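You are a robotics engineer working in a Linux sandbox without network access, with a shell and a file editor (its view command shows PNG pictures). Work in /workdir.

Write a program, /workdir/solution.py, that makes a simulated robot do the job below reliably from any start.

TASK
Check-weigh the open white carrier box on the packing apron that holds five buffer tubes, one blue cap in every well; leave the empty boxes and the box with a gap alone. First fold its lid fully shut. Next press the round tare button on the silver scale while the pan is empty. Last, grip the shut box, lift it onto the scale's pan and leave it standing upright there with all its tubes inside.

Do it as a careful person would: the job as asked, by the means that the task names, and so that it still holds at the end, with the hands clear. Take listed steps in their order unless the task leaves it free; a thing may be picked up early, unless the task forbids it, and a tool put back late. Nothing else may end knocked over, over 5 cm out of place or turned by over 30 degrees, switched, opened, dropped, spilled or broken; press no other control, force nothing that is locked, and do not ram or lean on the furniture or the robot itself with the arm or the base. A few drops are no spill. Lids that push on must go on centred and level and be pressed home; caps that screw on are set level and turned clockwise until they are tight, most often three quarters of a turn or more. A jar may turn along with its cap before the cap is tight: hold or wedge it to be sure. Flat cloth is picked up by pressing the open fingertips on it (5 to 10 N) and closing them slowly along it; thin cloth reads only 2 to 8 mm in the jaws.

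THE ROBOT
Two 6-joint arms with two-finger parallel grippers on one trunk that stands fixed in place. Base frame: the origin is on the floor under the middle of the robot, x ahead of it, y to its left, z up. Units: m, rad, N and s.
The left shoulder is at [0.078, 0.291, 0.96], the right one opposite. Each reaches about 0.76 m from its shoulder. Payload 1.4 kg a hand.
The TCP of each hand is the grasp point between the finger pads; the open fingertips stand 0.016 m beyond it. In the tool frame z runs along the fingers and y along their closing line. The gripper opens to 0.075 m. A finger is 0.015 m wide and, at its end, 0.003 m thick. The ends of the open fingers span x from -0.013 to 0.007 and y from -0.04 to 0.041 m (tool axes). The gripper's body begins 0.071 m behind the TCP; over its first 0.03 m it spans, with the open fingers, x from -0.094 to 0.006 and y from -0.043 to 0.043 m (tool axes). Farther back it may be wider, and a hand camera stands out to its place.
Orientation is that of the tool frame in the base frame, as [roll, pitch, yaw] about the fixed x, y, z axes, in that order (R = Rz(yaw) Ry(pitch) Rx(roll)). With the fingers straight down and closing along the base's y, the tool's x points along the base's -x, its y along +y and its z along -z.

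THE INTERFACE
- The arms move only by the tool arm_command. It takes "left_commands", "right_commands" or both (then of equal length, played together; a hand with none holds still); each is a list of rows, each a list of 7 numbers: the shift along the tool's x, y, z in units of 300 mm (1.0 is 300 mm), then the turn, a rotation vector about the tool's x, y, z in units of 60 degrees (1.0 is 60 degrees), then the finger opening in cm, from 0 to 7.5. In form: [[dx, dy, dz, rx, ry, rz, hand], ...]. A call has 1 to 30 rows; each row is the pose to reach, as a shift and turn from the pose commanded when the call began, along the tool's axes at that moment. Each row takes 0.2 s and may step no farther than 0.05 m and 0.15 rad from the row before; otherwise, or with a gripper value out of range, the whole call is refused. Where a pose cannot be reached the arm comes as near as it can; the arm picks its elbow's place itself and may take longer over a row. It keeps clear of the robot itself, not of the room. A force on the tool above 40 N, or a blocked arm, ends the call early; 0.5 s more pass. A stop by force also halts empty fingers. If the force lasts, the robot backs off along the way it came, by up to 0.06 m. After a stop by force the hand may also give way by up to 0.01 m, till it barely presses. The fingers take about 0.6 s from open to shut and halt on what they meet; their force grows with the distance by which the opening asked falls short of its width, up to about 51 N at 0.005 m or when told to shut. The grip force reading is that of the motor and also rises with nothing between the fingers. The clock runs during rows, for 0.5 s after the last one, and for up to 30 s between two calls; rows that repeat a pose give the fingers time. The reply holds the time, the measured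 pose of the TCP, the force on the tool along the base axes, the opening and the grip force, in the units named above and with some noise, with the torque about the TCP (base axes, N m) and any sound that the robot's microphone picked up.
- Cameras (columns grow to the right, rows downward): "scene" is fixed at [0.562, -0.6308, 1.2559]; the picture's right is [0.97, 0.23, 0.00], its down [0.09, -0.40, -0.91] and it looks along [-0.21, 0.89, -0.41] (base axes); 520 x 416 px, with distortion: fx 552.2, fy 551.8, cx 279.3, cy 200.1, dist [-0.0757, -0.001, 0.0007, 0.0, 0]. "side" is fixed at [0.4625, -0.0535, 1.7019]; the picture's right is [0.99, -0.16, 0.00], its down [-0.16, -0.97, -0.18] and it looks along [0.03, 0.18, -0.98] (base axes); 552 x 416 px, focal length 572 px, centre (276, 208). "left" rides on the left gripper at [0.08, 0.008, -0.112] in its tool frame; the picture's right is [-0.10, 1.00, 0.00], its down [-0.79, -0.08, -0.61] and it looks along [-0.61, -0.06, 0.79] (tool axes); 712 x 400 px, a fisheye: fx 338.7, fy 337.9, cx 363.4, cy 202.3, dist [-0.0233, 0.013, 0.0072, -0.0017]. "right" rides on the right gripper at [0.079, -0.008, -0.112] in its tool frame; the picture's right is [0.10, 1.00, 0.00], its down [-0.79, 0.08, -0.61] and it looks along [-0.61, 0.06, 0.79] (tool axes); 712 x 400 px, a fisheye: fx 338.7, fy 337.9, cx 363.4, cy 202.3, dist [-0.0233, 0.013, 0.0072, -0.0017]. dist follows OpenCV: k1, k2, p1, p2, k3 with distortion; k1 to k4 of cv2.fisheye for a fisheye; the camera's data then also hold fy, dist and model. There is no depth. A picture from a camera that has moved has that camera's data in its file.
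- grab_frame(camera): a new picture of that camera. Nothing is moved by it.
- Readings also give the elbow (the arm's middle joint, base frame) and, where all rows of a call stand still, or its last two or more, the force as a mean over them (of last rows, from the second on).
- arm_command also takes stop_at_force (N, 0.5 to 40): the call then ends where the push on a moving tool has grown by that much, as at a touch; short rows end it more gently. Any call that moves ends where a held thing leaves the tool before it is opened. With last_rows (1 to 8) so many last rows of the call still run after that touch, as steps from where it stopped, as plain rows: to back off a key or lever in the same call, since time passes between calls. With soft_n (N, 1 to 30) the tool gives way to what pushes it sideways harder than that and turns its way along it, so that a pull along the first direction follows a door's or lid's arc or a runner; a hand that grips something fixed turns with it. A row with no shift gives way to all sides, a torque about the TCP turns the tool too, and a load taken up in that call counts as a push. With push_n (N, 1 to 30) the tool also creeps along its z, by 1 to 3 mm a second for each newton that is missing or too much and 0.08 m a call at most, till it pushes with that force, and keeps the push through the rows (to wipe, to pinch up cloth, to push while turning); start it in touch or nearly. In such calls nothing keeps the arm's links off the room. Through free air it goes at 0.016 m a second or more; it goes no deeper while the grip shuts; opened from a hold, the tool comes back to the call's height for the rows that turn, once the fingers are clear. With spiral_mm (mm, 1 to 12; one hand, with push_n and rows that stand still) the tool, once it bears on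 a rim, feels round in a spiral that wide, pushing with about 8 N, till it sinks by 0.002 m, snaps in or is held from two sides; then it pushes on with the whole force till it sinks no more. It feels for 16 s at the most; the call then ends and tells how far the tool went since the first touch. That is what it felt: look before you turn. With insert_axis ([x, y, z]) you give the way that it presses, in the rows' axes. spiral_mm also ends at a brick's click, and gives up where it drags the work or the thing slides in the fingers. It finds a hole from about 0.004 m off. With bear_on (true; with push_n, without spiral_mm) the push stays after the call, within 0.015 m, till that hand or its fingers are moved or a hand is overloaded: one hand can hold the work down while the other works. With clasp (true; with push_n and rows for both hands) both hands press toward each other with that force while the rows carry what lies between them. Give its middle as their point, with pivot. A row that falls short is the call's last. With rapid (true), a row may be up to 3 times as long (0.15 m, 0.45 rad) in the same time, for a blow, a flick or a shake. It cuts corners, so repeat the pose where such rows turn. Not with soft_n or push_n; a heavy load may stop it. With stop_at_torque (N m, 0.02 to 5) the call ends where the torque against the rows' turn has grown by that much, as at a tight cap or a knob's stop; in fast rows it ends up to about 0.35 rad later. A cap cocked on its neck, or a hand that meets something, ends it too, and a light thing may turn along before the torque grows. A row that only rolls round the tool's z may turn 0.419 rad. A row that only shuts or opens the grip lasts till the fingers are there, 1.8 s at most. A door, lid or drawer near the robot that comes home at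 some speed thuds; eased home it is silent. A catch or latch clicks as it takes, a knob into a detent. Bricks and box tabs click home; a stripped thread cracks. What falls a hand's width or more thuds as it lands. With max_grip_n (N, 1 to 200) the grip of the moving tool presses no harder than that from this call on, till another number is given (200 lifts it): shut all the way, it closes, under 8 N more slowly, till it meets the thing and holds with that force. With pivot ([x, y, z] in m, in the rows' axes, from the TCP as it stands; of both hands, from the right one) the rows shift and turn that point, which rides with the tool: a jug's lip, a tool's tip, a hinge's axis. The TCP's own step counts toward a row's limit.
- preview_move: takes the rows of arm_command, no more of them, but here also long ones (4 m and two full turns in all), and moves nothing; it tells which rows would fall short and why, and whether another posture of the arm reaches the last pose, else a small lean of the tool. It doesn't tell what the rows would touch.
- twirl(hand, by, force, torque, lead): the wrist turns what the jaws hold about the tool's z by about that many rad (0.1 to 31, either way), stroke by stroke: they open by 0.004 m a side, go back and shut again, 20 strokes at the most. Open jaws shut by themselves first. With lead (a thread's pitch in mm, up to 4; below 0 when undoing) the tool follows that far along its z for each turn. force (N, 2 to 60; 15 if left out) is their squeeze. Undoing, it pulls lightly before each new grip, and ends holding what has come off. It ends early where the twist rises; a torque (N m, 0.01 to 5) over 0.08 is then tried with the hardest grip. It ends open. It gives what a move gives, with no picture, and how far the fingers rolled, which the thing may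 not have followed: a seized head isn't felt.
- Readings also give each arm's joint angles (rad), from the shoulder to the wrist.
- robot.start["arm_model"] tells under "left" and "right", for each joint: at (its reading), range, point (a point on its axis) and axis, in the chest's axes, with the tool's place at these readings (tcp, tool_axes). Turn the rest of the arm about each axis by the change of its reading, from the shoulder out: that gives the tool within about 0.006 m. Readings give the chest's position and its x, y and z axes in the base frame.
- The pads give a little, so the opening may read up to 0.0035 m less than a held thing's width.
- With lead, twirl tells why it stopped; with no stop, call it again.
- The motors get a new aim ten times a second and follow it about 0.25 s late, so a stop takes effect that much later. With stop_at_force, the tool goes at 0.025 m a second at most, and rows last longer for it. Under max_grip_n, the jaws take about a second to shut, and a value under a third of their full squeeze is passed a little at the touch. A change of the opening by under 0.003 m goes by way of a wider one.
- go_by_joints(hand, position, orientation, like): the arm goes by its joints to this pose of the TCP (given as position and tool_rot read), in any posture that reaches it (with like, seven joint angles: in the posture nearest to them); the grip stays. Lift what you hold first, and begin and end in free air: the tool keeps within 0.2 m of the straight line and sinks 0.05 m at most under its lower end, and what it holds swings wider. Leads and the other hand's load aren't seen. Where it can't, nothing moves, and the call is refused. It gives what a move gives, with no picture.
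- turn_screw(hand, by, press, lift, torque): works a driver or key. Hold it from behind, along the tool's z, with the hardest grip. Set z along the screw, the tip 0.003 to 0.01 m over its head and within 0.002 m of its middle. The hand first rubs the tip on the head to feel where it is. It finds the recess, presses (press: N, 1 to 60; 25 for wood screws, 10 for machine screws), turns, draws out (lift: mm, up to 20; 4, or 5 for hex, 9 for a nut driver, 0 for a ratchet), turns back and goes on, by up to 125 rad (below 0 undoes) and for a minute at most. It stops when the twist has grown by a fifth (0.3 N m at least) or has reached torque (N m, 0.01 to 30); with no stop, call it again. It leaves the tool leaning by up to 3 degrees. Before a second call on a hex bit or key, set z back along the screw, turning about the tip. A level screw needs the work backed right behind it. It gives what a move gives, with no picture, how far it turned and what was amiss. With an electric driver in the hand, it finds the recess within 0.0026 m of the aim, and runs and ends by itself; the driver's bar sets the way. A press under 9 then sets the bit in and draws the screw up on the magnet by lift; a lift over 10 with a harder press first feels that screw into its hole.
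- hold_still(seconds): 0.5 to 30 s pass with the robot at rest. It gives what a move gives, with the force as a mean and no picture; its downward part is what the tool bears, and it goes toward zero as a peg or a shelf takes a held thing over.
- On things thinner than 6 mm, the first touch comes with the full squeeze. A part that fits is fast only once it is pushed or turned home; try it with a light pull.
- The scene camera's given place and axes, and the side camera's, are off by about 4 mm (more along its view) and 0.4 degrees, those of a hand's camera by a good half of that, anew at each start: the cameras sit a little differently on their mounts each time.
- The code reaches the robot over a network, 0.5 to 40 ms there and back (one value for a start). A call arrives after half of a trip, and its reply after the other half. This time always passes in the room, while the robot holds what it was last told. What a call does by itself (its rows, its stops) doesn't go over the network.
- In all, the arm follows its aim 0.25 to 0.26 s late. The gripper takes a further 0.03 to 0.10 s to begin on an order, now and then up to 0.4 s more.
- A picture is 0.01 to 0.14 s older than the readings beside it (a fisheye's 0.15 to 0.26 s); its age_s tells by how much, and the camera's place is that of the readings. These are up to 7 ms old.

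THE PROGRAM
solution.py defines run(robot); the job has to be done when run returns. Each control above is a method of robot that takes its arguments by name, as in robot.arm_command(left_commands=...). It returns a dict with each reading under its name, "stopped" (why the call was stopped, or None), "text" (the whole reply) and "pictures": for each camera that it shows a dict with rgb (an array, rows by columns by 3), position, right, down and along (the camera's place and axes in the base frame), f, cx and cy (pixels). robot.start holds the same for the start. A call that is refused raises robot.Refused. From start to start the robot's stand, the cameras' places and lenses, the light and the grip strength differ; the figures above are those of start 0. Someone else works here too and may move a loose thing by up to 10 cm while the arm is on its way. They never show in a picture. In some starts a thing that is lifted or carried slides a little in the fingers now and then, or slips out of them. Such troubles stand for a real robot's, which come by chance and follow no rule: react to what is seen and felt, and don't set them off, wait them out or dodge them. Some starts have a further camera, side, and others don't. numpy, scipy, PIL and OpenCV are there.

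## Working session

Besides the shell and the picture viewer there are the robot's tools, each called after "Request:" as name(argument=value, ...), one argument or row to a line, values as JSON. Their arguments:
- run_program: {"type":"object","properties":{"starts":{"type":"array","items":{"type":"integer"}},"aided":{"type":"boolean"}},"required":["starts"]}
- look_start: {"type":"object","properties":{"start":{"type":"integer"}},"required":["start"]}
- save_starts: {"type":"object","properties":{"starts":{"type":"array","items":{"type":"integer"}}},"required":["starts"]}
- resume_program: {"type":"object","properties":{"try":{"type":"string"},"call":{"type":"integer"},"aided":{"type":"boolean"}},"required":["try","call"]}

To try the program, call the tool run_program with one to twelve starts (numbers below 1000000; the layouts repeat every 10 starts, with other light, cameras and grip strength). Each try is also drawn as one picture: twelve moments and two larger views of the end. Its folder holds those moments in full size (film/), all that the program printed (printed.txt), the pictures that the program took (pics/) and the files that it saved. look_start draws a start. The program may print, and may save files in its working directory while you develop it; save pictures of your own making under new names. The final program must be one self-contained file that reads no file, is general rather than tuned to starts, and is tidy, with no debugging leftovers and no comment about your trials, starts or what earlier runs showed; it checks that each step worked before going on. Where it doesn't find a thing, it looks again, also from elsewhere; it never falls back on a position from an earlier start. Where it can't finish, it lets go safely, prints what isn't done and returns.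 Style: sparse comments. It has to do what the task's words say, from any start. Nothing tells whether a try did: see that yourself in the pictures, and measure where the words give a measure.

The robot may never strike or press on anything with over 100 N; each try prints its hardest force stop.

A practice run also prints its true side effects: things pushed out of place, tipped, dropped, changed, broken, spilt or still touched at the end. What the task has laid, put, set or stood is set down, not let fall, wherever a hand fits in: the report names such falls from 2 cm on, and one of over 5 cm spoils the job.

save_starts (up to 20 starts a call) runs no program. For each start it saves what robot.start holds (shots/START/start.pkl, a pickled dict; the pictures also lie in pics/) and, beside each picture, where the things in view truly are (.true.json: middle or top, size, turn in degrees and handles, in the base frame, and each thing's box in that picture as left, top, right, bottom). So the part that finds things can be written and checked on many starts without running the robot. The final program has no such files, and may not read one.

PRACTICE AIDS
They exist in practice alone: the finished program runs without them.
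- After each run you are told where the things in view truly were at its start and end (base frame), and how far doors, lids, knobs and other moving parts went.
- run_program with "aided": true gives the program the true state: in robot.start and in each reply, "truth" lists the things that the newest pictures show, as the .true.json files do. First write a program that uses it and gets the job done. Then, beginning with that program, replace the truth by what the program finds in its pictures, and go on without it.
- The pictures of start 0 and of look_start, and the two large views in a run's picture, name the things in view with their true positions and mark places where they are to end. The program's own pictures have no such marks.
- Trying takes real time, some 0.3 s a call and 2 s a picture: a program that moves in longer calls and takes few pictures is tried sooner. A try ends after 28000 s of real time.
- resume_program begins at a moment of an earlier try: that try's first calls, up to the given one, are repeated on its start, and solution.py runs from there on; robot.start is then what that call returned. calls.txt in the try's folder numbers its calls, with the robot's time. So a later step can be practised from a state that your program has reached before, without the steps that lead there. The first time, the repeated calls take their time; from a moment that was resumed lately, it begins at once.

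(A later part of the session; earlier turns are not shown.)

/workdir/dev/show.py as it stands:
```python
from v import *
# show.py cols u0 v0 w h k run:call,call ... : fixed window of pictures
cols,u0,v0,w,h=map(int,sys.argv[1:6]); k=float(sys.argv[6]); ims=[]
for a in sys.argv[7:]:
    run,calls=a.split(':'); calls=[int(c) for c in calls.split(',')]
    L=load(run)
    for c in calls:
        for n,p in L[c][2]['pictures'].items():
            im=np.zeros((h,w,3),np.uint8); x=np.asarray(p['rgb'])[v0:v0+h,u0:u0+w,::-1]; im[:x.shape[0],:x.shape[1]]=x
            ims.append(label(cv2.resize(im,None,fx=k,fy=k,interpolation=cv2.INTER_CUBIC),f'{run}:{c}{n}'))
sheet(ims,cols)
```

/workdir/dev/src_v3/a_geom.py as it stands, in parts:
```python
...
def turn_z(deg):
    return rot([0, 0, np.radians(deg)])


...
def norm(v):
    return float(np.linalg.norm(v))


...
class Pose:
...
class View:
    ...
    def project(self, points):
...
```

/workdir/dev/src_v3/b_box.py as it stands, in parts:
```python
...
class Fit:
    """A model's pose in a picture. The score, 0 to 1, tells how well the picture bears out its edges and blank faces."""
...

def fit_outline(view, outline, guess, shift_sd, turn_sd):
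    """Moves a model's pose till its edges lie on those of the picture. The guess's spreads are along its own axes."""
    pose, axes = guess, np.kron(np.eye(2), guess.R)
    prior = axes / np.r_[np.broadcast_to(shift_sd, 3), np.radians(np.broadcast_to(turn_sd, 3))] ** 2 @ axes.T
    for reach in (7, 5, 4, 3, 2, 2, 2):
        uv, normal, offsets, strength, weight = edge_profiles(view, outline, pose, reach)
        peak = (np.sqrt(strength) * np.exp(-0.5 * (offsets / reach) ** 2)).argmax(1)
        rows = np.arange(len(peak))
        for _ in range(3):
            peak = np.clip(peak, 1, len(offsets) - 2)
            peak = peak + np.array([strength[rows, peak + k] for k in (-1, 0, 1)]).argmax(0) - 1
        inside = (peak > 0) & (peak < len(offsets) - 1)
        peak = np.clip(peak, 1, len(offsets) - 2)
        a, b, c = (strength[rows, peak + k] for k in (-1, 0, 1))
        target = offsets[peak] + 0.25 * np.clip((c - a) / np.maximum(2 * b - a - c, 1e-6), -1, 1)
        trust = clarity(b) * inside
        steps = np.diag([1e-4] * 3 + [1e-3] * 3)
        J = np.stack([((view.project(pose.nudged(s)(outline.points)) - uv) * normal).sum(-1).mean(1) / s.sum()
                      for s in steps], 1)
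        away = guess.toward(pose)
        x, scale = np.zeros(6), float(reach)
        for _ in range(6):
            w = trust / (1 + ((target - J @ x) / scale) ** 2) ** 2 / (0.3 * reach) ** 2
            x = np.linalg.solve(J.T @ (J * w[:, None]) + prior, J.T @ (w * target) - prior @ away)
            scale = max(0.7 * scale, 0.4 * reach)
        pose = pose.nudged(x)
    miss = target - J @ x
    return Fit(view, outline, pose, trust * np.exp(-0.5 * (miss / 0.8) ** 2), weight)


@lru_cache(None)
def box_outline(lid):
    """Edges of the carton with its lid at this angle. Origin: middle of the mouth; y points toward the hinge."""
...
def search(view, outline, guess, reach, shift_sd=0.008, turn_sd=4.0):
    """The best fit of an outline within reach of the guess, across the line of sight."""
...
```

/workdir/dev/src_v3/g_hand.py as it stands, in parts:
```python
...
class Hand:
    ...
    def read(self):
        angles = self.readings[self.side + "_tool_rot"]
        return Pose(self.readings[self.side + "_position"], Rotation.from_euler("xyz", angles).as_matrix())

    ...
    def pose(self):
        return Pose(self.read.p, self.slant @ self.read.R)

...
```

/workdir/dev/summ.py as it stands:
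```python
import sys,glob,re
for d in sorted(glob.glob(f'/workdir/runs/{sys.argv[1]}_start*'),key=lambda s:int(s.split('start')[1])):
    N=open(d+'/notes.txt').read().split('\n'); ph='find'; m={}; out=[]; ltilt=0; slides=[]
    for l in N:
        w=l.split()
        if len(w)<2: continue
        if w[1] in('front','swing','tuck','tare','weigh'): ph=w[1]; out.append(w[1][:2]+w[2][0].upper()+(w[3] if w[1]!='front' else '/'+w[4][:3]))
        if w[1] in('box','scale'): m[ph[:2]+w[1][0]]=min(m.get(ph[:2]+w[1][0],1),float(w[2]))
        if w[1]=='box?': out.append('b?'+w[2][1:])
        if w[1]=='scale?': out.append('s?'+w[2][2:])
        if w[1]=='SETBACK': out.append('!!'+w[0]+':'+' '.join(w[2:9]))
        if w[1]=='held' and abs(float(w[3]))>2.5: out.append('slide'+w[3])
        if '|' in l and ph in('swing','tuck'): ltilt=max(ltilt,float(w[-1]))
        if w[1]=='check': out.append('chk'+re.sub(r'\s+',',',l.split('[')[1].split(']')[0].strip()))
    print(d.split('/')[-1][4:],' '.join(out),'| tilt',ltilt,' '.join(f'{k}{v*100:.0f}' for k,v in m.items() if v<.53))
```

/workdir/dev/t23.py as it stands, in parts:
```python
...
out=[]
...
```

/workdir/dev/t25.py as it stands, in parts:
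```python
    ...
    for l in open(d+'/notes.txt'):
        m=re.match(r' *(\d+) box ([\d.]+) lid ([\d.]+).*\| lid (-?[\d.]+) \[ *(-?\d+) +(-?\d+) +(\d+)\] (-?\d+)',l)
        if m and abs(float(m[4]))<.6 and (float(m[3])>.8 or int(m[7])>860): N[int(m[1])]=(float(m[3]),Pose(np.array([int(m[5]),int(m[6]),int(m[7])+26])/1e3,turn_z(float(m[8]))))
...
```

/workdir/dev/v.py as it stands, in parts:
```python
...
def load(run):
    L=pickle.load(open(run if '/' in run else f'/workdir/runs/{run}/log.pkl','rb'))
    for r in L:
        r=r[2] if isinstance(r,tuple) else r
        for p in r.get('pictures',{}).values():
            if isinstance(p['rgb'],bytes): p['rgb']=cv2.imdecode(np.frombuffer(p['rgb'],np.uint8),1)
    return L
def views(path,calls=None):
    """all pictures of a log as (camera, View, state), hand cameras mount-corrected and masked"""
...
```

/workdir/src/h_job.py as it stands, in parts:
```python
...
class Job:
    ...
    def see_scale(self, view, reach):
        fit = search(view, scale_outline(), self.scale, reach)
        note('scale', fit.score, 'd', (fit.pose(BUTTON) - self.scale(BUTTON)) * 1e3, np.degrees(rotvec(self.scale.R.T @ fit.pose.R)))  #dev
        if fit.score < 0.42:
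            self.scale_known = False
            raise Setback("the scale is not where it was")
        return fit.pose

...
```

Request:
run_program(
  starts=[36,37,38,39,41,42],
  aided=true,
)

```text
start 36: the program ran to its end; ended at 210 s after 211 calls; force stops 0; side effects: none; picture: runs/019_start36/film.png
truly, at the start (base frame, m): box lid middle [0.6, 0.167, 0.883], turned to 120.0 degrees (shut 0.0, open 115.0); check scale tare button middle [0.512, -0.095, 0.839], slid to -0.0 (shut 0.0, open 0.002); carrier box middle [0.6, 0.15, 0.845], turned 0.0 degrees; check scale pan top [0.588, -0.05, 0.838], turned -90.0 degrees; packed small tube middle [0.57, 0.15, 0.845], turned 0.0 degrees; packed small tube middle [0.585, 0.15, 0.845], turned 37.0 degrees; packed small tube middle [0.6, 0.15, 0.845], turned 74.0 degrees; packed small tube middle [0.615, 0.15, 0.845], turned 111.0 degrees; check scale middle [0.57, -0.05, 0.829], turned -90.0 degrees; packed small tube middle [0.63, 0.15, 0.845], turned 148.0 degrees
truly, at the end (base frame, m): box lid middle [0.595, -0.046, 0.889], turned to -0.0 degrees (shut 0.0, open 115.0); check scale tare button middle [0.512, -0.095, 0.839], slid to -0.0 (shut 0.0, open 0.002); carrier box middle [0.593, -0.045, 0.863], turned 60.0 degrees; check scale pan top [0.588, -0.05, 0.838], turned -90.0 degrees; packed small tube middle [0.577, -0.07, 0.863], turned 53.0 degrees; packed small tube middle [0.585, -0.057, 0.863], turned 97.0 degrees; check scale middle [0.57, -0.05, 0.829], turned -90.0 degrees; packed small tube middle [0.592, -0.044, 0.863], turned 132.0 degrees; packed small tube middle [0.6, -0.031, 0.863], turned 171.0 degrees; packed small tube middle [0.607, -0.018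, 0.863], turned -153.0 degrees; top drawer middle [0.542, 0.19, 0.655], slid to 0.0 (shut 0.0, open 0.34)
truly, parts that move: box lid turns from 0 (shut) to 115 (open) degrees: 120 at the start, -0 to 120 on the way, -0 at the end; check scale tare button slides from 0 (shut) to 2 (open) mm: -0 at the start, -0 to 2 on the way, -0 at the end; box lid turns from 0 (shut) to 115 (open) degrees: 120 at the start, 118.7 to 120 on the way, 118.7 at the end; box lid turns from 0 (shut) to 115 (open) degrees: 120 at the start, 120 to 120 on the way, 120 at the end; top drawer slides from 0 (shut) to 340 (open) mm: 0 at the start, 0 to 0 on the way, 0 at the end; box lid turns from 0 (shut) to 115 (open) degrees: 120 at the start, 120 to 120 on the way, 120 at the end; box lid turns from 0 (shut) to 115 (open) degrees: 103.5 at the start, 19.5 to 103.5 on the way, 19.5 at the end; box lid turns from 0 (shut) to 115 (open) degrees: 17.8 at the start, 17.7 to 17.8 on the way, 17.7 at the end
Done: the shut box stands on the tared scale.

start 37: the program ran to its end; ended at 406 s after 349 calls; force stops 0; side effects: none; picture: runs/019_start37/film.png
truly, at the start (base frame, m): box lid middle [0.55, 0.067, 0.883], turned to 120.0 degrees (shut 0.0, open 115.0); check scale tare button middle [0.462, -0.195, 0.839], slid to -0.0 (shut 0.0, open 0.002); carrier box middle [0.55, 0.05, 0.845], turned 0.0 degrees; check scale pan top [0.538, -0.15, 0.838], turned -90.0 degrees; check scale middle [0.52, -0.15, 0.829], turned -90.0 degrees; packed small tube middle [0.52, 0.05, 0.845], turned 0.0 degrees; packed small tube middle [0.535, 0.05, 0.845], turned 37.0 degrees; packed small tube middle [0.55, 0.05, 0.845], turned 74.0 degrees; packed small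 tube middle [0.565, 0.05, 0.845], turned 111.0 degrees; packed small tube middle [0.58, 0.05, 0.845], turned 148.0 degrees; loose small tube middle [0.64, -0.102, 0.826], turned 1.0 degrees; racked small tube middle [0.669, -0.174, 0.846], turned -147.0 degrees; racked small tube middle [0.671, -0.2, 0.846], turned -124.0 degrees; racked small tube middle [0.672, -0.226, 0.846], turned -101.0 degrees; racked small tube middle [0.673, -0.252, 0.846], turned -78.0 degrees; top drawer middle [0.492, 0.09, 0.655], slid to 0.0 (shut 0.0, open 0.34)
truly, at the end (base frame, m): box lid middle [0.55, 0.008, 0.884], turned to 91.4 degrees (shut 0.0, open 115.0); check scale tare button middle [0.462, -0.195, 0.839], slid to -0.0 (shut 0.0, open 0.002); carrier box middle [0.551, -0.002, 0.845], turned 4.0 degrees; check scale pan top [0.538, -0.15, 0.838], turned -90.0 degrees; check scale middle [0.52, -0.15, 0.829], turned -90.0 degrees; packed small tube middle [0.521, -0.005, 0.845], turned 5.0 degrees; packed small tube middle [0.536, -0.004, 0.845], turned 42.0 degrees; packed small tube middle [0.552, -0.002, 0.845], turned 79.0 degrees; packed small tube middle [0.567, -0.001, 0.845], turned 113.0 degrees; packed small tube middle [0.582, 0.0, 0.845], turned 149.0 degrees; racked small tube middle [0.672, -0.226, 0.846], turned -101.0 degrees; racked small tube middle [0.671, -0.2, 0.846], turned -124.0 degrees; racked small tube middle [0.673, -0.252, 0.846], turned -78.0 degrees; racked small tube middle [0.669, -0.174, 0.846], turned -147.0 degrees; racked small tube middle [0.675, -0.278, 0.846], turned -55.0 degrees; loose small tube middle [0.64, -0.102, 0.826], turned 1.0 degrees
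truly, parts that move: box lid turns from 0 (shut) to 115 (open) degrees: 120 at the start, 91.4 to 120 on the way, 91.4 at the end; check scale tare button slides from 0 (shut) to 2 (open) mm: -0 at the start, -0 to -0 on the way, -0 at the end; top drawer slides from 0 (shut) to 340 (open) mm: 0 at the start, 0 to 0 on the way, 0 at the end; box lid turns from 0 (shut) to 115 (open) degrees: 120 at the start, 120 to 120 on the way, 120 at the end; box lid turns from 0 (shut) to 115 (open) degrees: 120 at the start, 120 to 120 on the way, 120 at the end; check button slides from 0 (shut) to 4 (open) mm: -0 at the start, -0 to -0 on the way, -0 at the end; box lid turns from 0 (shut) to 115 (open) degrees: 120 at the start, 120 to 120 on the way, 120 at the end; box lid turns from 0 (shut) to 115 (open) degrees: 116.8 at the start, 116.8 to 116.8 on the way, 116.8 at the end
moved (0.53, -0.015, 8)
Setback: the box is not where it was
Setback: the box is not in sight
Setback: the box is not in sight
Setback: the box is not in sight
Setback: the box is not in sight
Setback: the box is not in sight
Setback: the box is not in sight
Setback: the box is not in sight
Setback: the box is not in sight
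Setback: the box is not in sight
Not done: shutting the lid, taring the scale, standing the box on the pan

start 38: the program ran to its end; ended at 212 s after 202 calls; force stops 0; side effects: none; picture: runs/019_start38/film.png
truly, at the start (base frame, m): box lid middle [0.55, 0.117, 0.883], turned to 120.0 degrees (shut 0.0, open 115.0); check scale tare button middle [0.462, -0.145, 0.839], slid to -0.0 (shut 0.0, open 0.002); carrier box middle [0.55, 0.1, 0.845], turned 0.0 degrees; check scale pan top [0.538, -0.1, 0.838], turned -90.0 degrees; check scale middle [0.52, -0.1, 0.829], turned -90.0 degrees; packed small tube middle [0.52, 0.1, 0.845], turned 0.0 degrees; packed small tube middle [0.535, 0.1, 0.845], turned 37.0 degrees; packed small tube middle [0.55, 0.1, 0.845], turned 74.0 degrees; packed small tube middle [0.565, 0.1, 0.845], turned 111.0 degrees; packed small tube middle [0.58, 0.1, 0.845], turned 148.0 degrees; loose small tube middle [0.64, -0.052, 0.826], turned 1.0 degrees; racked small tube middle [0.669, -0.124, 0.846], turned -147.0 degrees
truly, at the end (base frame, m): box lid middle [0.546, -0.099, 0.889], turned to -0.0 degrees (shut 0.0, open 115.0); check scale tare button middle [0.462, -0.145, 0.839], slid to -0.0 (shut 0.0, open 0.002); carrier box middle [0.544, -0.098, 0.863], turned 60.0 degrees; check scale pan top [0.538, -0.1, 0.838], turned -90.0 degrees; check scale middle [0.52, -0.1, 0.829], turned -90.0 degrees; racked small tube middle [0.675, -0.228, 0.846], turned -55.0 degrees; racked small tube middle [0.673, -0.202, 0.846], turned -78.0 degrees; racked small tube middle [0.672, -0.176, 0.846], turned -101.0 degrees; racked small tube middle [0.671, -0.15, 0.846], turned -124.0 degrees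; racked small tube middle [0.669, -0.124, 0.846], turned -147.0 degrees; top drawer middle [0.492, 0.14, 0.655], slid to 0.0 (shut 0.0, open 0.34); tube rack middle [0.685, -0.175, 0.831], turned -87.0 degrees; loose small tube middle [0.64, -0.052, 0.826], turned 1.0 degrees; box lid middle [0.702, 0.147, 0.883], turned to 120.0 degrees (shut 0.0, open 115.0); loose small tube middle [0.686, -0.296, 0.83], turned -113.0 degrees; racked small tube middle [0.699, -0.2, 0.846], turned 37.0 degrees
truly, parts that move: box lid turns from 0 (shut) to 115 (open) degrees: 120 at the start, -0 to 122.8 on the way, -0 at the end; check scale tare button slides from 0 (shut) to 2 (open) mm: -0 at the start, -0 to 2 on the way, -0 at the end; box lid turns from 0 (shut) to 115 (open) degrees: 120 at the start, 120 to 120 on the way, 120 at the end; box lid turns from 0 (shut) to 115 (open) degrees: 120 at the start, 120 to 120 on the way, 120 at the end; top drawer slides from 0 (shut) to 340 (open) mm: 0 at the start, 0 to 0 on the way, 0 at the end; box lid turns from 0 (shut) to 115 (open) degrees: 120 at the start, 120 to 120 on the way, 120 at the end; box lid turns from 0 (shut) to 115 (open) degrees: 121 at the start, 121 to 121 on the way, 121 at the end; box lid turns from 0 (shut) to 115 (open) degrees: 122.7 at the start, 122.7 to 122.7 on the way, 122.7 at the end
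moved (0.47, 0.04, 12)
Done: the shut box stands on the tared scale.

start 39: the program ran to its end; ended at 252 s after 244 calls; force stops 0; side effects: none; picture: runs/019_start39/film.png
truly, at the start (base frame, m): box lid middle [0.55, 0.067, 0.883], turned to 120.0 degrees (shut 0.0, open 115.0); check scale tare button middle [0.462, -0.195, 0.839], slid to -0.0 (shut 0.0, open 0.002); carrier box middle [0.55, 0.05, 0.845], turned 0.0 degrees; check scale pan top [0.538, -0.15, 0.838], turned -90.0 degrees; check scale middle [0.52, -0.15, 0.829], turned -90.0 degrees; packed small tube middle [0.52, 0.05, 0.845], turned 0.0 degrees; packed small tube middle [0.535, 0.05, 0.845], turned 37.0 degrees; packed small tube middle [0.55, 0.05, 0.845], turned 74.0 degrees; packed small tube middle [0.565, 0.05, 0.845], turned 111.0 degrees; packed small tube middle [0.58, 0.05, 0.845], turned 148.0 degrees; loose small tube middle [0.64, -0.102, 0.826], turned 1.0 degrees; racked small tube middle [0.669, -0.174, 0.846], turned -147.0 degrees; racked small tube middle [0.671, -0.2, 0.846], turned -124.0 degrees; racked small tube middle [0.672, -0.226, 0.846], turned -101.0 degrees; racked small tube middle [0.673, -0.252, 0.846], turned -78.0 degrees; racked small tube middle [0.675, -0.278, 0.846], turned -55.0 degrees
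truly, at the end (base frame, m): box lid middle [0.542, -0.152, 0.889], turned to -0.0 degrees (shut 0.0, open 115.0); check scale tare button middle [0.462, -0.195, 0.839], slid to -0.0 (shut 0.0, open 0.002); carrier box middle [0.54, -0.151, 0.863], turned 60.0 degrees; check scale pan top [0.538, -0.15, 0.838], turned -90.0 degrees; packed small tube middle [0.525, -0.178, 0.863], turned 59.0 degrees; packed small tube middle [0.533, -0.165, 0.863], turned 97.0 degrees; packed small tube middle [0.54, -0.151, 0.863], turned 133.0 degrees; check scale middle [0.52, -0.15, 0.829], turned -90.0 degrees; packed small tube middle [0.548, -0.138, 0.863], turned 171.0 degrees; packed small tube middle [0.556, -0.125, 0.863], turned -154.0 degrees; racked small tube middle [0.672, -0.226, 0.846], turned -101.0 degrees; racked small tube middle [0.671, -0.2, 0.846], turned -124.0 degrees; racked small tube middle [0.673, -0.252, 0.846], turned -78.0 degrees; racked small tube middle [0.669, -0.174, 0.846], turned -147.0 degrees; racked small tube middle [0.675, -0.278, 0.846], turned -55.0 degrees; loose small tube middle [0.64, -0.102, 0.826], turned 1.0 degrees
truly, parts that move: box lid turns from 0 (shut) to 115 (open) degrees: 120 at the start, -0 to 120 on the way, -0 at the end; check scale tare button slides from 0 (shut) to 2 (open) mm: -0 at the start, -0 to 2 on the way, -0 at the end; box lid turns from 0 (shut) to 115 (open) degrees: 120 at the start, 120 to 120 on the way, 120 at the end; box lid turns from 0 (shut) to 115 (open) degrees: 120 at the start, 120 to 120 on the way, 120 at the end; top drawer slides from 0 (shut) to 340 (open) mm: 0 at the start, 0 to 0 on the way, 0 at the end; check button slides from 0 (shut) to 4 (open) mm: -0 at the start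, -0 to -0 on the way, -0 at the end; box lid turns from 0 (shut) to 115 (open) degrees: 120 at the start, 120 to 120 on the way, 120 at the end; box lid turns from 0 (shut) to 115 (open) degrees: 119.5 at the start, 119.5 to 119.5 on the way, 119.5 at the end
moved (0.53, -0.015, 8)
Setback: the box slid in the fingers
Done: the shut box stands on the tared scale.

start 41: the program ran to its end; ended at 268 s after 234 calls; force stops 0; side effects: none; picture: runs/019_start41/film.png
truly, at the start (base frame, m): box lid middle [0.55, 0.067, 0.883], turned to 120.0 degrees (shut 0.0, open 115.0); check scale tare button middle [0.462, -0.195, 0.839], slid to -0.0 (shut 0.0, open 0.002); carrier box middle [0.55, 0.05, 0.845], turned 0.0 degrees; check scale pan top [0.538, -0.15, 0.838], turned -90.0 degrees; check scale middle [0.52, -0.15, 0.829], turned -90.0 degrees; packed small tube middle [0.52, 0.05, 0.845], turned 0.0 degrees; packed small tube middle [0.535, 0.05, 0.845], turned 37.0 degrees; packed small tube middle [0.55, 0.05, 0.845], turned 74.0 degrees; packed small tube middle [0.565, 0.05, 0.845], turned 111.0 degrees; packed small tube middle [0.58, 0.05, 0.845], turned 148.0 degrees; loose small tube middle [0.64, -0.102, 0.826], turned 1.0 degrees; racked small tube middle [0.669, -0.174, 0.846], turned -147.0 degrees; racked small tube middle [0.671, -0.2, 0.846], turned -124.0 degrees; racked small tube middle [0.672, -0.226, 0.846], turned -101.0 degrees; racked small tube middle [0.673, -0.252, 0.846], turned -78.0 degrees; racked small tube middle [0.675, -0.278, 0.846], turned -55.0 degrees
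truly, at the end (base frame, m): box lid middle [0.538, -0.147, 0.889], turned to -0.0 degrees (shut 0.0, open 115.0); check scale tare button middle [0.462, -0.195, 0.839], slid to -0.0 (shut 0.0, open 0.002); carrier box middle [0.536, -0.146, 0.863], turned 61.0 degrees; check scale pan top [0.538, -0.15, 0.838], turned -90.0 degrees; packed small tube middle [0.522, -0.172, 0.863], turned 62.0 degrees; packed small tube middle [0.529, -0.159, 0.863], turned 99.0 degrees; packed small tube middle [0.537, -0.146, 0.863], turned 132.0 degrees; check scale middle [0.52, -0.15, 0.829], turned -90.0 degrees; packed small tube middle [0.544, -0.132, 0.863], turned 169.0 degrees; packed small tube middle [0.552, -0.119, 0.863], turned -152.0 degrees; racked small tube middle [0.672, -0.226, 0.846], turned -101.0 degrees; racked small tube middle [0.671, -0.2, 0.846], turned -124.0 degrees; racked small tube middle [0.673, -0.252, 0.846], turned -78.0 degrees; racked small tube middle [0.669, -0.174, 0.846], turned -147.0 degrees; racked small tube middle [0.675, -0.278, 0.846], turned -55.0 degrees; loose small tube middle [0.64, -0.102, 0.826], turned 1.0 degrees
truly, parts that move: box lid turns from 0 (shut) to 115 (open) degrees: 120 at the start, -0 to 124.1 on the way, -0 at the end; check scale tare button slides from 0 (shut) to 2 (open) mm: -0 at the start, -0 to 2 on the way, -0 at the end; box lid turns from 0 (shut) to 115 (open) degrees: 120 at the start, 120 to 120 on the way, 120 at the end; box lid turns from 0 (shut) to 115 (open) degrees: 120 at the start, 120 to 120 on the way, 120 at the end; top drawer slides from 0 (shut) to 340 (open) mm: 0 at the start, 0 to 0 on the way, 0 at the end; check button slides from 0 (shut) to 4 (open) mm: -0 at the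 start, -0 to -0 on the way, -0 at the end; box lid turns from 0 (shut) to 115 (open) degrees: 120 at the start, 120 to 120 on the way, 120 at the end; box lid turns from 0 (shut) to 115 (open) degrees: 121.2 at the start, 121.2 to 121.2 on the way, 121.2 at the end
moved (0.46, 0, 10)
Setback: the box is not where it was
Setback: the box is not where it was
Done: the shut box stands on the tared scale.

start 42: the program ran to its end; ended at 227 s after 211 calls; force stops 0; side effects: none; picture: runs/019_start42/film.png
truly, at the start (base frame, m): box lid middle [0.55, 0.117, 0.883], turned to 120.0 degrees (shut 0.0, open 115.0); check scale tare button middle [0.462, -0.145, 0.839], slid to -0.0 (shut 0.0, open 0.002); carrier box middle [0.55, 0.1, 0.845], turned 0.0 degrees; check scale pan top [0.538, -0.1, 0.838], turned -90.0 degrees; check scale middle [0.52, -0.1, 0.829], turned -90.0 degrees; packed small tube middle [0.52, 0.1, 0.845], turned 0.0 degrees; packed small tube middle [0.535, 0.1, 0.845], turned 37.0 degrees; packed small tube middle [0.55, 0.1, 0.845], turned 74.0 degrees; packed small tube middle [0.565, 0.1, 0.845], turned 111.0 degrees; packed small tube middle [0.58, 0.1, 0.845], turned 148.0 degrees; loose small tube middle [0.64, -0.052, 0.826], turned 1.0 degrees
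truly, at the end (base frame, m): box lid middle [0.539, -0.101, 0.889], turned to -0.0 degrees (shut 0.0, open 115.0); check scale tare button middle [0.462, -0.145, 0.839], slid to -0.0 (shut 0.0, open 0.002); carrier box middle [0.537, -0.1, 0.863], turned 61.0 degrees; check scale pan top [0.538, -0.1, 0.838], turned -90.0 degrees; packed small tube middle [0.522, -0.126, 0.863], turned 60.0 degrees; packed small tube middle [0.53, -0.113, 0.863], turned 97.0 degrees; packed small tube middle [0.537, -0.099, 0.863], turned 134.0 degrees; check scale middle [0.52, -0.1, 0.829], turned -90.0 degrees; packed small tube middle [0.545, -0.086, 0.863], turned 171.0 degrees; packed small tube middle [0.553, -0.073, 0.863], turned -158.0 degrees; racked small tube middle [0.673, -0.202, 0.846], turned -78.0 degrees; racked small tube middle [0.675, -0.228, 0.846], turned -55.0 degrees; racked small tube middle [0.672, -0.176, 0.846], turned -101.0 degrees; racked small tube middle [0.671, -0.15, 0.846], turned -124.0 degrees; racked small tube middle [0.669, -0.124, 0.846], turned -147.0 degrees; loose small tube middle [0.64, -0.052, 0.826], turned 1.0 degrees
truly, parts that move: box lid turns from 0 (shut) to 115 (open) degrees: 120 at the start, -0 to 120 on the way, -0 at the end; check scale tare button slides from 0 (shut) to 2 (open) mm: -0 at the start, -0 to 2 on the way, -0 at the end; box lid turns from 0 (shut) to 115 (open) degrees: 120 at the start, 120 to 120 on the way, 120 at the end; box lid turns from 0 (shut) to 115 (open) degrees: 120 at the start, 120 to 120 on the way, 120 at the end; box lid turns from 0 (shut) to 115 (open) degrees: 120 at the start, 120 to 120 on the way, 120 at the end; top drawer slides from 0 (shut) to 340 (open) mm: 0 at the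 start, 0 to 0 on the way, 0 at the end; box lid turns from 0 (shut) to 115 (open) degrees: 119.5 at the start, 119.5 to 119.5 on the way, 119.5 at the end; box lid turns from 0 (shut) to 115 (open) degrees: 124.9 at the start, 124.9 to 124.9 on the way, 124.9 at the end
moved (0.47, 0.04, 12)
Setback: the box is not where it was
Done: the shut box stands on the tared scale.
```

```bash
cd /workdir && python dev/summ.py 019 | sed 's/the box is not where it was/BOX/g; s/the scale is not where it was/SCALE/g' | cut -c1-260; head -32 runs/019_start37/notes.txt | cut -c1-135; grep -B7 -A1 SETBACK runs/019_start4[12]/notes.txt -h | cut -c1-135
```

```text
start36 b?.72 frL/5.3 swL45 tuL40 s?.62 taR25 weL39 weR47 chk4.2,6.,0. | tilt 0 
start37 b?.24 b?.26 b?.27 b?.23 b?.69 b?.26 b?.12 b?.06 b?.35 b?.32 b?.03 b?.17 b?.26 b?.23 b?.25 b?.34 b?.39 b?.53 b?.67 frL/0.3 !!31:BOX !!63:the box is not in sight !!95:the box is not in sight !!127:the box is not in sight !!159:the box is not in sight !!1
start38 b?.67 b?.20 b?.37 b?.65 frL/0.1 frL/5.3 swL40 tuL30 s?.67 taR10 weR35 slide4.9 chk4.5,4.3,0. | tilt 0 fib45 web46
start39 b?.35 b?.65 b?.30 b?.74 frR/8.4 swR40 tuR35 s?.74 taR10 weR35 slide3.1 slide-11.6 !!146:the box slid in the fingers weR39 slide3.4 slide-5.9 chk1.,-1.8,0. | tilt 2.0 
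start41 b?.40 b?.59 b?.21 b?.74 frR/4.4 swR40 tuR30 s?.62 taR10 weR35 !!113:BOX b?.60 tuL30 weR35 !!143:BOX b?.55 weR35 chk-2.9,5.5,0. | tilt 0 swb42 tub51 web41
start42 b?.36 b?.55 b?.26 b?.66 frL/6.0 swL40 tuL30 s?.69 taR10 weR35 !!113:BOX b?.41 b?.53 weR39 chk-2.,2.2,0. | tilt 0 web44
  3 box? 0.24 26.8 [-0.2 -0.4 -0.7 -0.4 -0.1] [728 140 878][  1   1 177] | lid 91.4 [551  -2 845] 4 0
  3 box? 0.26 130 [-0.6  0.9  1.1  1.1 -1.9] [738  -2 861][  3  -2 177] | lid 91.4 [551  -2 845] 4 0
  3 box? 0.27 130 [-0.3 -0.1 -0.3 -0.1 -0.3] [497 -95 858][ 0  0 -2] | lid 91.4 [551  -2 845] 4 0
  6 box? 0.23 9.5 [ 1.7 -2.9 -4.3 -3.4 -3.9] [ 482 -194  863][-8 -1 95] | lid 91.4 [551  -2 845] 4 0
  6 box? 0.69 105 [17.3  8.1  3.9  4.2  4.1] [574 -30 887][-2 -4  7] | lid 91.4 [551  -2 845] 4 0
  6 box? 0.26 18.1 [-2.  -0.5 -0.4 -0.4 -0.8] [ 698 -127  851][ -1   0 -22] | lid 91.4 [551  -2 845] 4 0
  9 box? 0.12 0.00 [-1.4 -0.8 -0.5 -0.2  0. ] [571  71 872][  1   1 127] | lid 91.4 [551  -2 845] 4 0
  9 box? 0.06 120 [0.5 0.4 1.1 3.4 2.7] [614 103 874][  0   0 -20] | lid 91.4 [551  -2 845] 4 0
  9 box? 0.35 66.2 [3.4 0.8 1.7 1.6 1.7] [713 187 875][ 0  6 89] | lid 91.4 [551  -2 845] 4 0
 12 box? 0.32 120 [3.1 2.5 2.4 2.4 2.8] [692 -64 864][-3 -1  3] | lid 91.4 [551  -2 845] 4 0
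 12 box? 0.03 120 [0.5 1.1 0.8 0.7 1.3] [474  -8 882][ -1   0 -56] | lid 91.4 [551  -2 845] 4 0
 12 box? 0.17 65 [4.1 4.9 5.  6.1 5.4] [756  76 864][ 11  -6 -70] | lid 91.4 [551  -2 845] 4 0
 15 box? 0.26 27.0 [-0.2 -0.6 -0.7 -0.9 -0.1] [737 138 877][ -5  10 176] | lid 91.4 [551  -2 845] 4 0
 15 box? 0.23 59.1 [ 0.9  2.   2.4  1.5 -0.8] [741  -4 858][  9   5 175] | lid 91.4 [551  -2 845] 4 0
 15 box? 0.25 0.62 [1.9 2.1 2.9 3.1 1.1] [718  80 879][ -4  -6 109] | lid 91.4 [551  -2 845] 4 0
 19 box? 0.34 120 [35.2 48.7 51.5 43.1 33.5] [ 602 -237  872][ 0  3 86] | lid 91.4 [551  -2 845] 4 0
 19 box? 0.39 80 [ 0.5 44.  41.8 17.  22.5] [ 626 -177  867][-10  -3   0] | lid 91.4 [551  -2 845] 4 0
 19 box? 0.53 60 [-0.3 -0.7 -0.4 -0.4 -0.1] [ 426 -145  858][-4  0 85] | lid 91.4 [551  -2 845] 4 0
 22 box? 0.67 110 [21.  22.7 20.1 21.1 21.9] [558   0 874][   1    4 -179] | lid 91.4 [551  -2 845] 4 0
 26 box 0.48 lid 19.1 d [ 1.3 13.7 22.9] [4.4 4.4 5.4] | lid 91.4 [551  -2 845] 4 0
 26 front left 35 0.37 [-0.6 -0.2 -0.2 -0.2 18.6] 
 31 box 0.30 lid 1.0 d [ 9.5 23.9  1.9] [ 0.2  1.4 -5.1] | lid 91.4 [551  -2 845] 4 0
 31 SETBACK the box is not where it was 
 63 SETBACK the box is not in sight 
 95 SETBACK the box is not in sight 
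127 SETBACK the box is not in sight 
159 SETBACK the box is not in sight 
191 SETBACK the box is not in sight 
223 SETBACK the box is not in sight 
255 SETBACK the box is not in sight 
287 SETBACK the box is not in sight 
319 SETBACK the box is not in sight 
 99 scale 0.69 d [0.3 0.5 0.3] [0.  0.1 0.1] 
101 push [-0.9  0.2  3.3] [-1.7  0.8 -6.2]  
102 push [-0.7  0.4  2. ] [-1.8  0.6 -7.9] click 
104 weigh right 35 60 
107 scale 0.68 d [-0.9 -9.2  6.6] [-2.5  2.9 -0.4] 
110 box 0.50 lid 0.00 d [ 6.  -0.7 -0.1] [-0.3 -2.7 -0.4] | lid -0.0 [474 -16 845] 9 0
113 box 0.42 lid 0.00 d [ 0.5 -1.5  1.7] [ 0.3 -0.9 -0.5] | lid -0.0 [474 -16 845] 9 0
113 SETBACK the box is not where it was 
119 box? 0.60 16.7 [5.5 5.5 5.3 5.4 5.7] [463 -13 871][-4 -5 12] | lid -0.0 [474 -16 845] 9 0
--
128 push [-3.  -2.3 10. ] [2.3 0.1 5.8]  
130 box 0.60 lid 0.00 d [ 0.   0.3 -1. ] [ 0.2  0.7 -0.2] | lid -0.0 [474 -16 845] 9 0
131 push [-2.5 -3.2  4.4] [1.8 0.4 3.4] 
135 box 0.82 lid 0.00 d [ 0.7  0.  -1.8] [ 0.8  1.6 -0.1] | lid -0.0 [474 -16 845] 9 0
137 weigh right 35 60 
140 scale 0.70 d [-3.4 -0.2  1.7] [-0.1  2.6 -0. ] 
143 box 0.41 lid 0.00 d [-2.6 -8.8  4.5] [-0.2 -1.2  0.7] | lid -0.0 [474 -16 845] 9 0
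143 SETBACK the box is not where it was 
147 box? 0.55 0.00 [5.7 5.7 5.9 4.7 4.4] [470 -18 868][-1  1  6] | lid -0.0 [474 -16 845] 9 0
--
100 scale 0.68 d [ 0.4  0.8 -0.3] [-1.7  0.3 -0.2] 
103 push [ 1.2 -0.1  4.3] [ 1.1  2.3 -3.7]  
104 push [ 1.1 -0.1  4.2] [ 1.2  2.3 -6.6]  
105 push [0.9 0.2 3.4] [ 1.4  2.  -8.8] click 
107 weigh right 35 60 
110 scale 0.73 d [-0.3  2.9 -0.4] [0.1 1.4 0.2] 
113 box 0.44 lid 0.00 d [ 10.7 -10.4  -1.2] [-0.7 -2.7 -1.3] | lid -0.0 [496  35 845] 6 0
113 SETBACK the box is not where it was 
118 box? 0.41 15.3 [8.1 8.  8.  8.1 8.3] [498  34 870][-3  0  6] | lid -0.0 [496  35 845] 6 0
```

```bash
cd /workdir/dev && python show.py 4 240 20 250 250 1.44 019_start41:110,113,143 019_start42:113 019_start37:3,6,22,26; grep -h "^1[0-9][0-9] box " ../runs/019_start38/notes.txt ../runs/019_start42/notes.txt | cut -c1-90 | head -20
```

```text
117 box 0.56 lid 0.00 d [  5.8  12.9 -10.7] [-2.4  0.1  2.2] | lid -0.0 [502  46 845] 3 0
120 box 0.54 lid 0.00 d [ 4.  -5.5 -0.2] [ 0.3 -0.1 -0.6] | lid -0.0 [502  46 845] 3 0
123 box 0.67 lid 0.01 d [-0.6 -0.5  0.1] [-0.   0.  -0.2] | lid -0.0 [502  46 845] 3 0
126 box 0.46 lid 0.01 d [-0.5  1.1 -0.3] [ 0.1 -0.2  0.3] | lid -0.0 [502  46 845] 3 0
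171 box 0.78 lid 0.00 d [-4.   2.5  3.2] [-0.   0.  -0.2] | lid -0.0 [544 -98 863] 60 0
113 box 0.44 lid 0.00 d [ 10.7 -10.4  -1.2] [-0.7 -2.7 -1.3] | lid -0.0 [496  35 845] 6 0
128 box 0.53 lid 0.00 d [ 3.  -4.4  3.6] [-0.6 -2.  -1.2] | lid -0.0 [496  35 845] 6 0
132 box 0.51 lid 0.00 d [0.6 0.1 1. ] [-0.4  0.5 -0.4] | lid -0.0 [496  35 845] 6 0
136 box 0.72 lid 1.4 d [-0.5 -0.2  0.9] [ 0.5 -0.8 -0.1] | lid -0.0 [496  35 845] 6 0
139 box 0.67 lid 1.4 d [ 0.1  0.6 -0.1] [ 0.7 -0.2  0.6] | lid -0.0 [496  35 845] 6 0
178 box 0.87 lid 0.00 d [-6.7 -3.2  4.1] [-0.1  0.3  0.2] | lid -0.0 [ 537 -100  863] 61 0
```

View /workdir/dev/s.png

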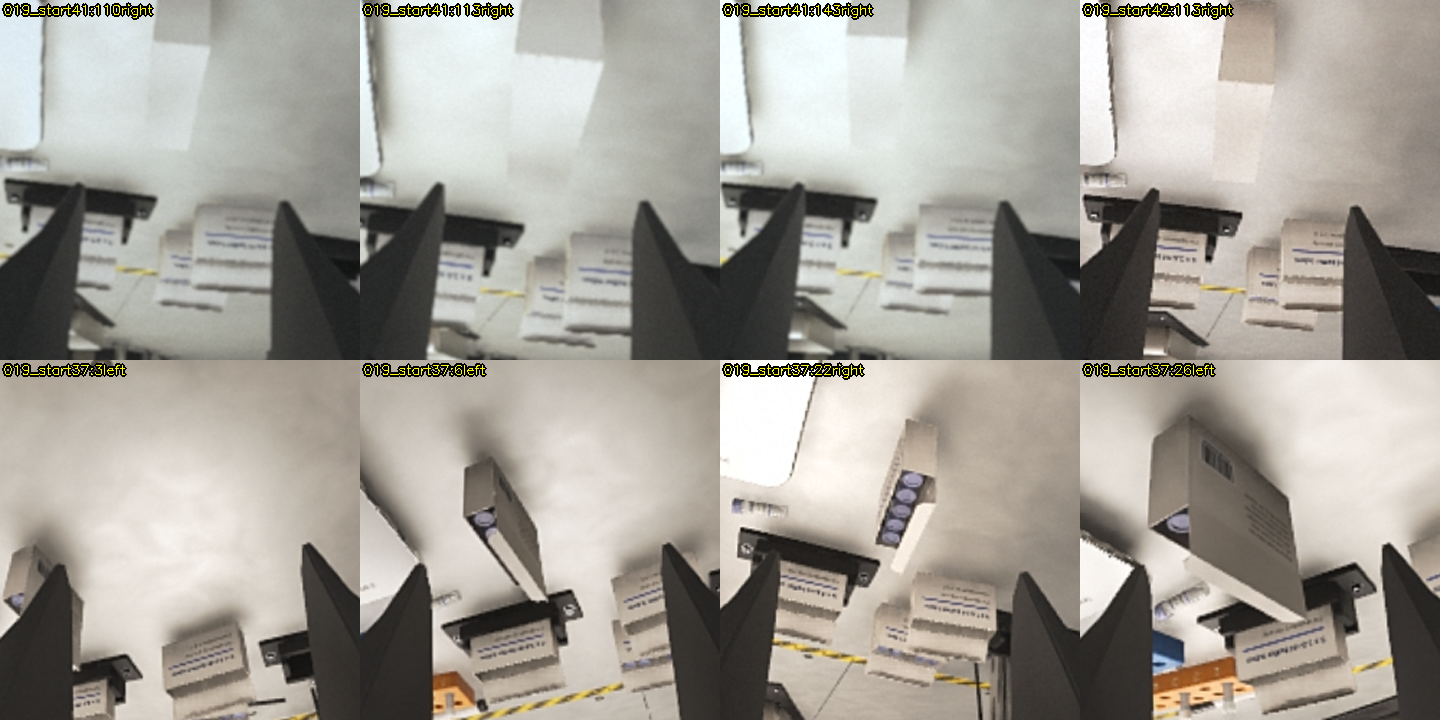

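```bash
cd /workdir/dev && cat > t30.py <<'E'
import v as V
from v import *
import re,inspect
src=open('/workdir/src/b_box.py').read()
a=src.index('def fit_outline'); b=src.index('@lru_cache(None)\ndef box_outline')
code=src[a:b].replace("    return Fit(view, outline, pose, trust * np.exp(-0.5 * (miss / 0.8) ** 2), weight)",
"    f=Fit(view, outline, pose, trust * np.exp(-0.5 * (miss / 0.8) ** 2), weight); f.raw=(b*inside,miss,weight,f.score/max(f.support.sum()/max(weight.sum(),1),1e-9)); ALL.append(f); return f")
V.ALL=[]; exec(code,V.__dict__)
rng=np.random.default_rng(0); out=[]
for d in sorted(glob.glob('/workdir/runs/01[5789]_start*')):
    N={}; ph=''; k=0
    for l in open(d+'/notes.txt'):
        w=l.split()
        if len(w)>1 and w[1] in('weigh','tuck','swing','tare','front'): ph=w[1]; k=0
        m=re.match(r' *(\d+) box ([\d.]+) lid ([\d.]+).*\| lid (-?[\d.]+) \[ *(-?\d+) +(-?\d+) +(\d+)\] (-?\d+)',l)
        if m:
            k+=1
            if (ph=='weigh' and k<=2) or (ph in('swing','tuck') and k==1): N[int(m[1])]=(float(m[4]),Pose(np.array([int(m[5]),int(m[6]),int(m[7])+26])/1e3,turn_z(float(m[8]))),ph)
    for n,v,st in views(d+'/log.pkl',set(N)):
        lid,P,ph=N[st['call']]; o=box_outline(5*round(lid/5))
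        g=v.gray; noise=float(np.median(v.slope[(v.free>.9)&(v.rgb.max(2)<245)&(v.rgb.mean(2)>100)]))
        V.ALL.clear(); t=search(v,o,P,.03,.008,4.); out.append((d[-11:],st['call'],ph,True,noise,t.raw))
        for _ in range(2):
            a=rng.uniform(0,6.3); Q=Pose(P.p+rng.uniform(.04,.09)*np.array([np.cos(a),np.sin(a),0]),turn_z(P.yaw+rng.uniform(-15,15)))
            V.ALL.clear(); search(v,o,Q,.03,.008,4.)
            for f in V.ALL:
                uv=lambda f:v.project(f.pose(o.points[:,2]))
                if np.linalg.norm(uv(f)-uv(t),axis=1).mean()>6: out.append((d[-11:],st['call'],ph,False,noise,f.raw))
pickle.dump(out,open('/tmp/scores.pkl','wb')); print(len(out))
E
time python t30.py
cat > t31.py <<'E'
import pickle,numpy as np
D=pickle.load(open('/tmp/scores.pkl','rb')); np.set_printoptions(precision=2,suppress=True,linewidth=170)
print('noise',np.percentile([d[4] for d in D],[0,10,50,90,100])*1e3)
for ph in(('weigh',),('swing','tuck')):
  print(ph)
  for lo,w,sd in((.012,.06,.8),(.012,.03,.8),(.01,.02,.8),(.008,.02,.8),(.008,.012,.8),(.01,.02,.5),(.01,.03,.5),(.012,.06,.5)):
    def sc(d):
        b,miss,wt,bl=d[5]; return (np.clip((b-lo)/w,0,1)*np.exp(-.5*(miss/sd)**2)).sum()/max(wt.sum(),1)*bl
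    T=np.sort([sc(d) for d in D if d[3] and d[2] in ph]); F=np.sort([sc(d) for d in D if not d[3] and d[2] in ph])
    print(lo,w,sd,len(T),T[:8],np.median(T).round(2),'|',len(F),F[-8:],np.median(F).round(2))
E
python t31.py
```

```text
1541
noise [ 4.03  5.35  7.75 10.45 15.26]
('weigh',)
0.012 0.06 0.8 74 [0.43 0.43 0.44 0.45 0.47 0.47 0.5  0.51] 0.68 | 732 [0.49 0.49 0.52 0.53 0.53 0.54 0.57 0.57] 0.14
0.012 0.03 0.8 74 [0.48 0.5  0.52 0.52 0.52 0.57 0.59 0.59] 0.74 | 732 [0.5  0.51 0.54 0.54 0.55 0.57 0.6  0.6 ] 0.15
0.01 0.02 0.8 74 [0.52 0.52 0.55 0.57 0.58 0.6  0.65 0.65] 0.75 | 732 [0.52 0.53 0.54 0.55 0.56 0.58 0.6  0.61] 0.16
0.008 0.02 0.8 74 [0.53 0.54 0.56 0.59 0.6  0.6  0.65 0.66] 0.76 | 732 [0.53 0.54 0.54 0.55 0.56 0.58 0.61 0.61] 0.17
0.008 0.012 0.8 74 [0.53 0.58 0.58 0.61 0.64 0.65 0.66 0.67] 0.78 | 732 [0.54 0.54 0.55 0.55 0.58 0.58 0.61 0.61] 0.18
0.01 0.02 0.5 74 [0.44 0.49 0.52 0.54 0.55 0.56 0.57 0.58] 0.69 | 732 [0.47 0.48 0.49 0.5  0.51 0.52 0.56 0.56] 0.14
0.01 0.03 0.5 74 [0.44 0.46 0.5  0.51 0.52 0.53 0.54 0.55] 0.69 | 732 [0.47 0.47 0.48 0.5  0.51 0.52 0.56 0.56] 0.13
0.012 0.06 0.5 74 [0.4  0.4  0.41 0.42 0.43 0.46 0.46 0.48] 0.64 | 732 [0.45 0.46 0.46 0.47 0.5  0.52 0.53 0.54] 0.12
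('swing', 'tuck')
0.012 0.06 0.8 68 [0.46 0.47 0.5  0.53 0.55 0.57 0.57 0.58] 0.7 | 667 [0.41 0.42 0.42 0.42 0.44 0.46 0.47 0.48] 0.16
0.012 0.03 0.8 68 [0.47 0.48 0.54 0.58 0.61 0.62 0.62 0.62] 0.72 | 667 [0.42 0.42 0.43 0.44 0.44 0.46 0.47 0.48] 0.18
0.01 0.02 0.8 68 [0.48 0.48 0.56 0.6  0.62 0.62 0.63 0.63] 0.72 | 667 [0.43 0.44 0.44 0.44 0.44 0.46 0.48 0.49] 0.19
0.008 0.02 0.8 68 [0.48 0.49 0.56 0.61 0.62 0.63 0.63 0.63] 0.72 | 667 [0.44 0.44 0.44 0.45 0.45 0.46 0.49 0.49] 0.2
0.008 0.012 0.8 68 [0.48 0.49 0.57 0.61 0.62 0.64 0.64 0.64] 0.73 | 667 [0.45 0.45 0.46 0.46 0.46 0.47 0.49 0.49] 0.21
0.01 0.02 0.5 68 [0.38 0.4  0.45 0.5  0.5  0.51 0.52 0.52] 0.64 | 667 [0.38 0.39 0.39 0.4  0.4  0.4  0.41 0.42] 0.16
0.01 0.03 0.5 68 [0.38 0.4  0.44 0.49 0.5  0.5  0.5  0.51] 0.63 | 667 [0.38 0.39 0.39 0.39 0.4  0.4  0.41 0.41] 0.15
0.012 0.06 0.5 68 [0.37 0.39 0.41 0.45 0.45 0.47 0.48 0.48] 0.61 | 667 [0.38 0.38 0.38 0.38 0.39 0.39 0.4  0.41] 0.13
real	1m27.520s
user	1m27.026s
sys	0m0.693s
```

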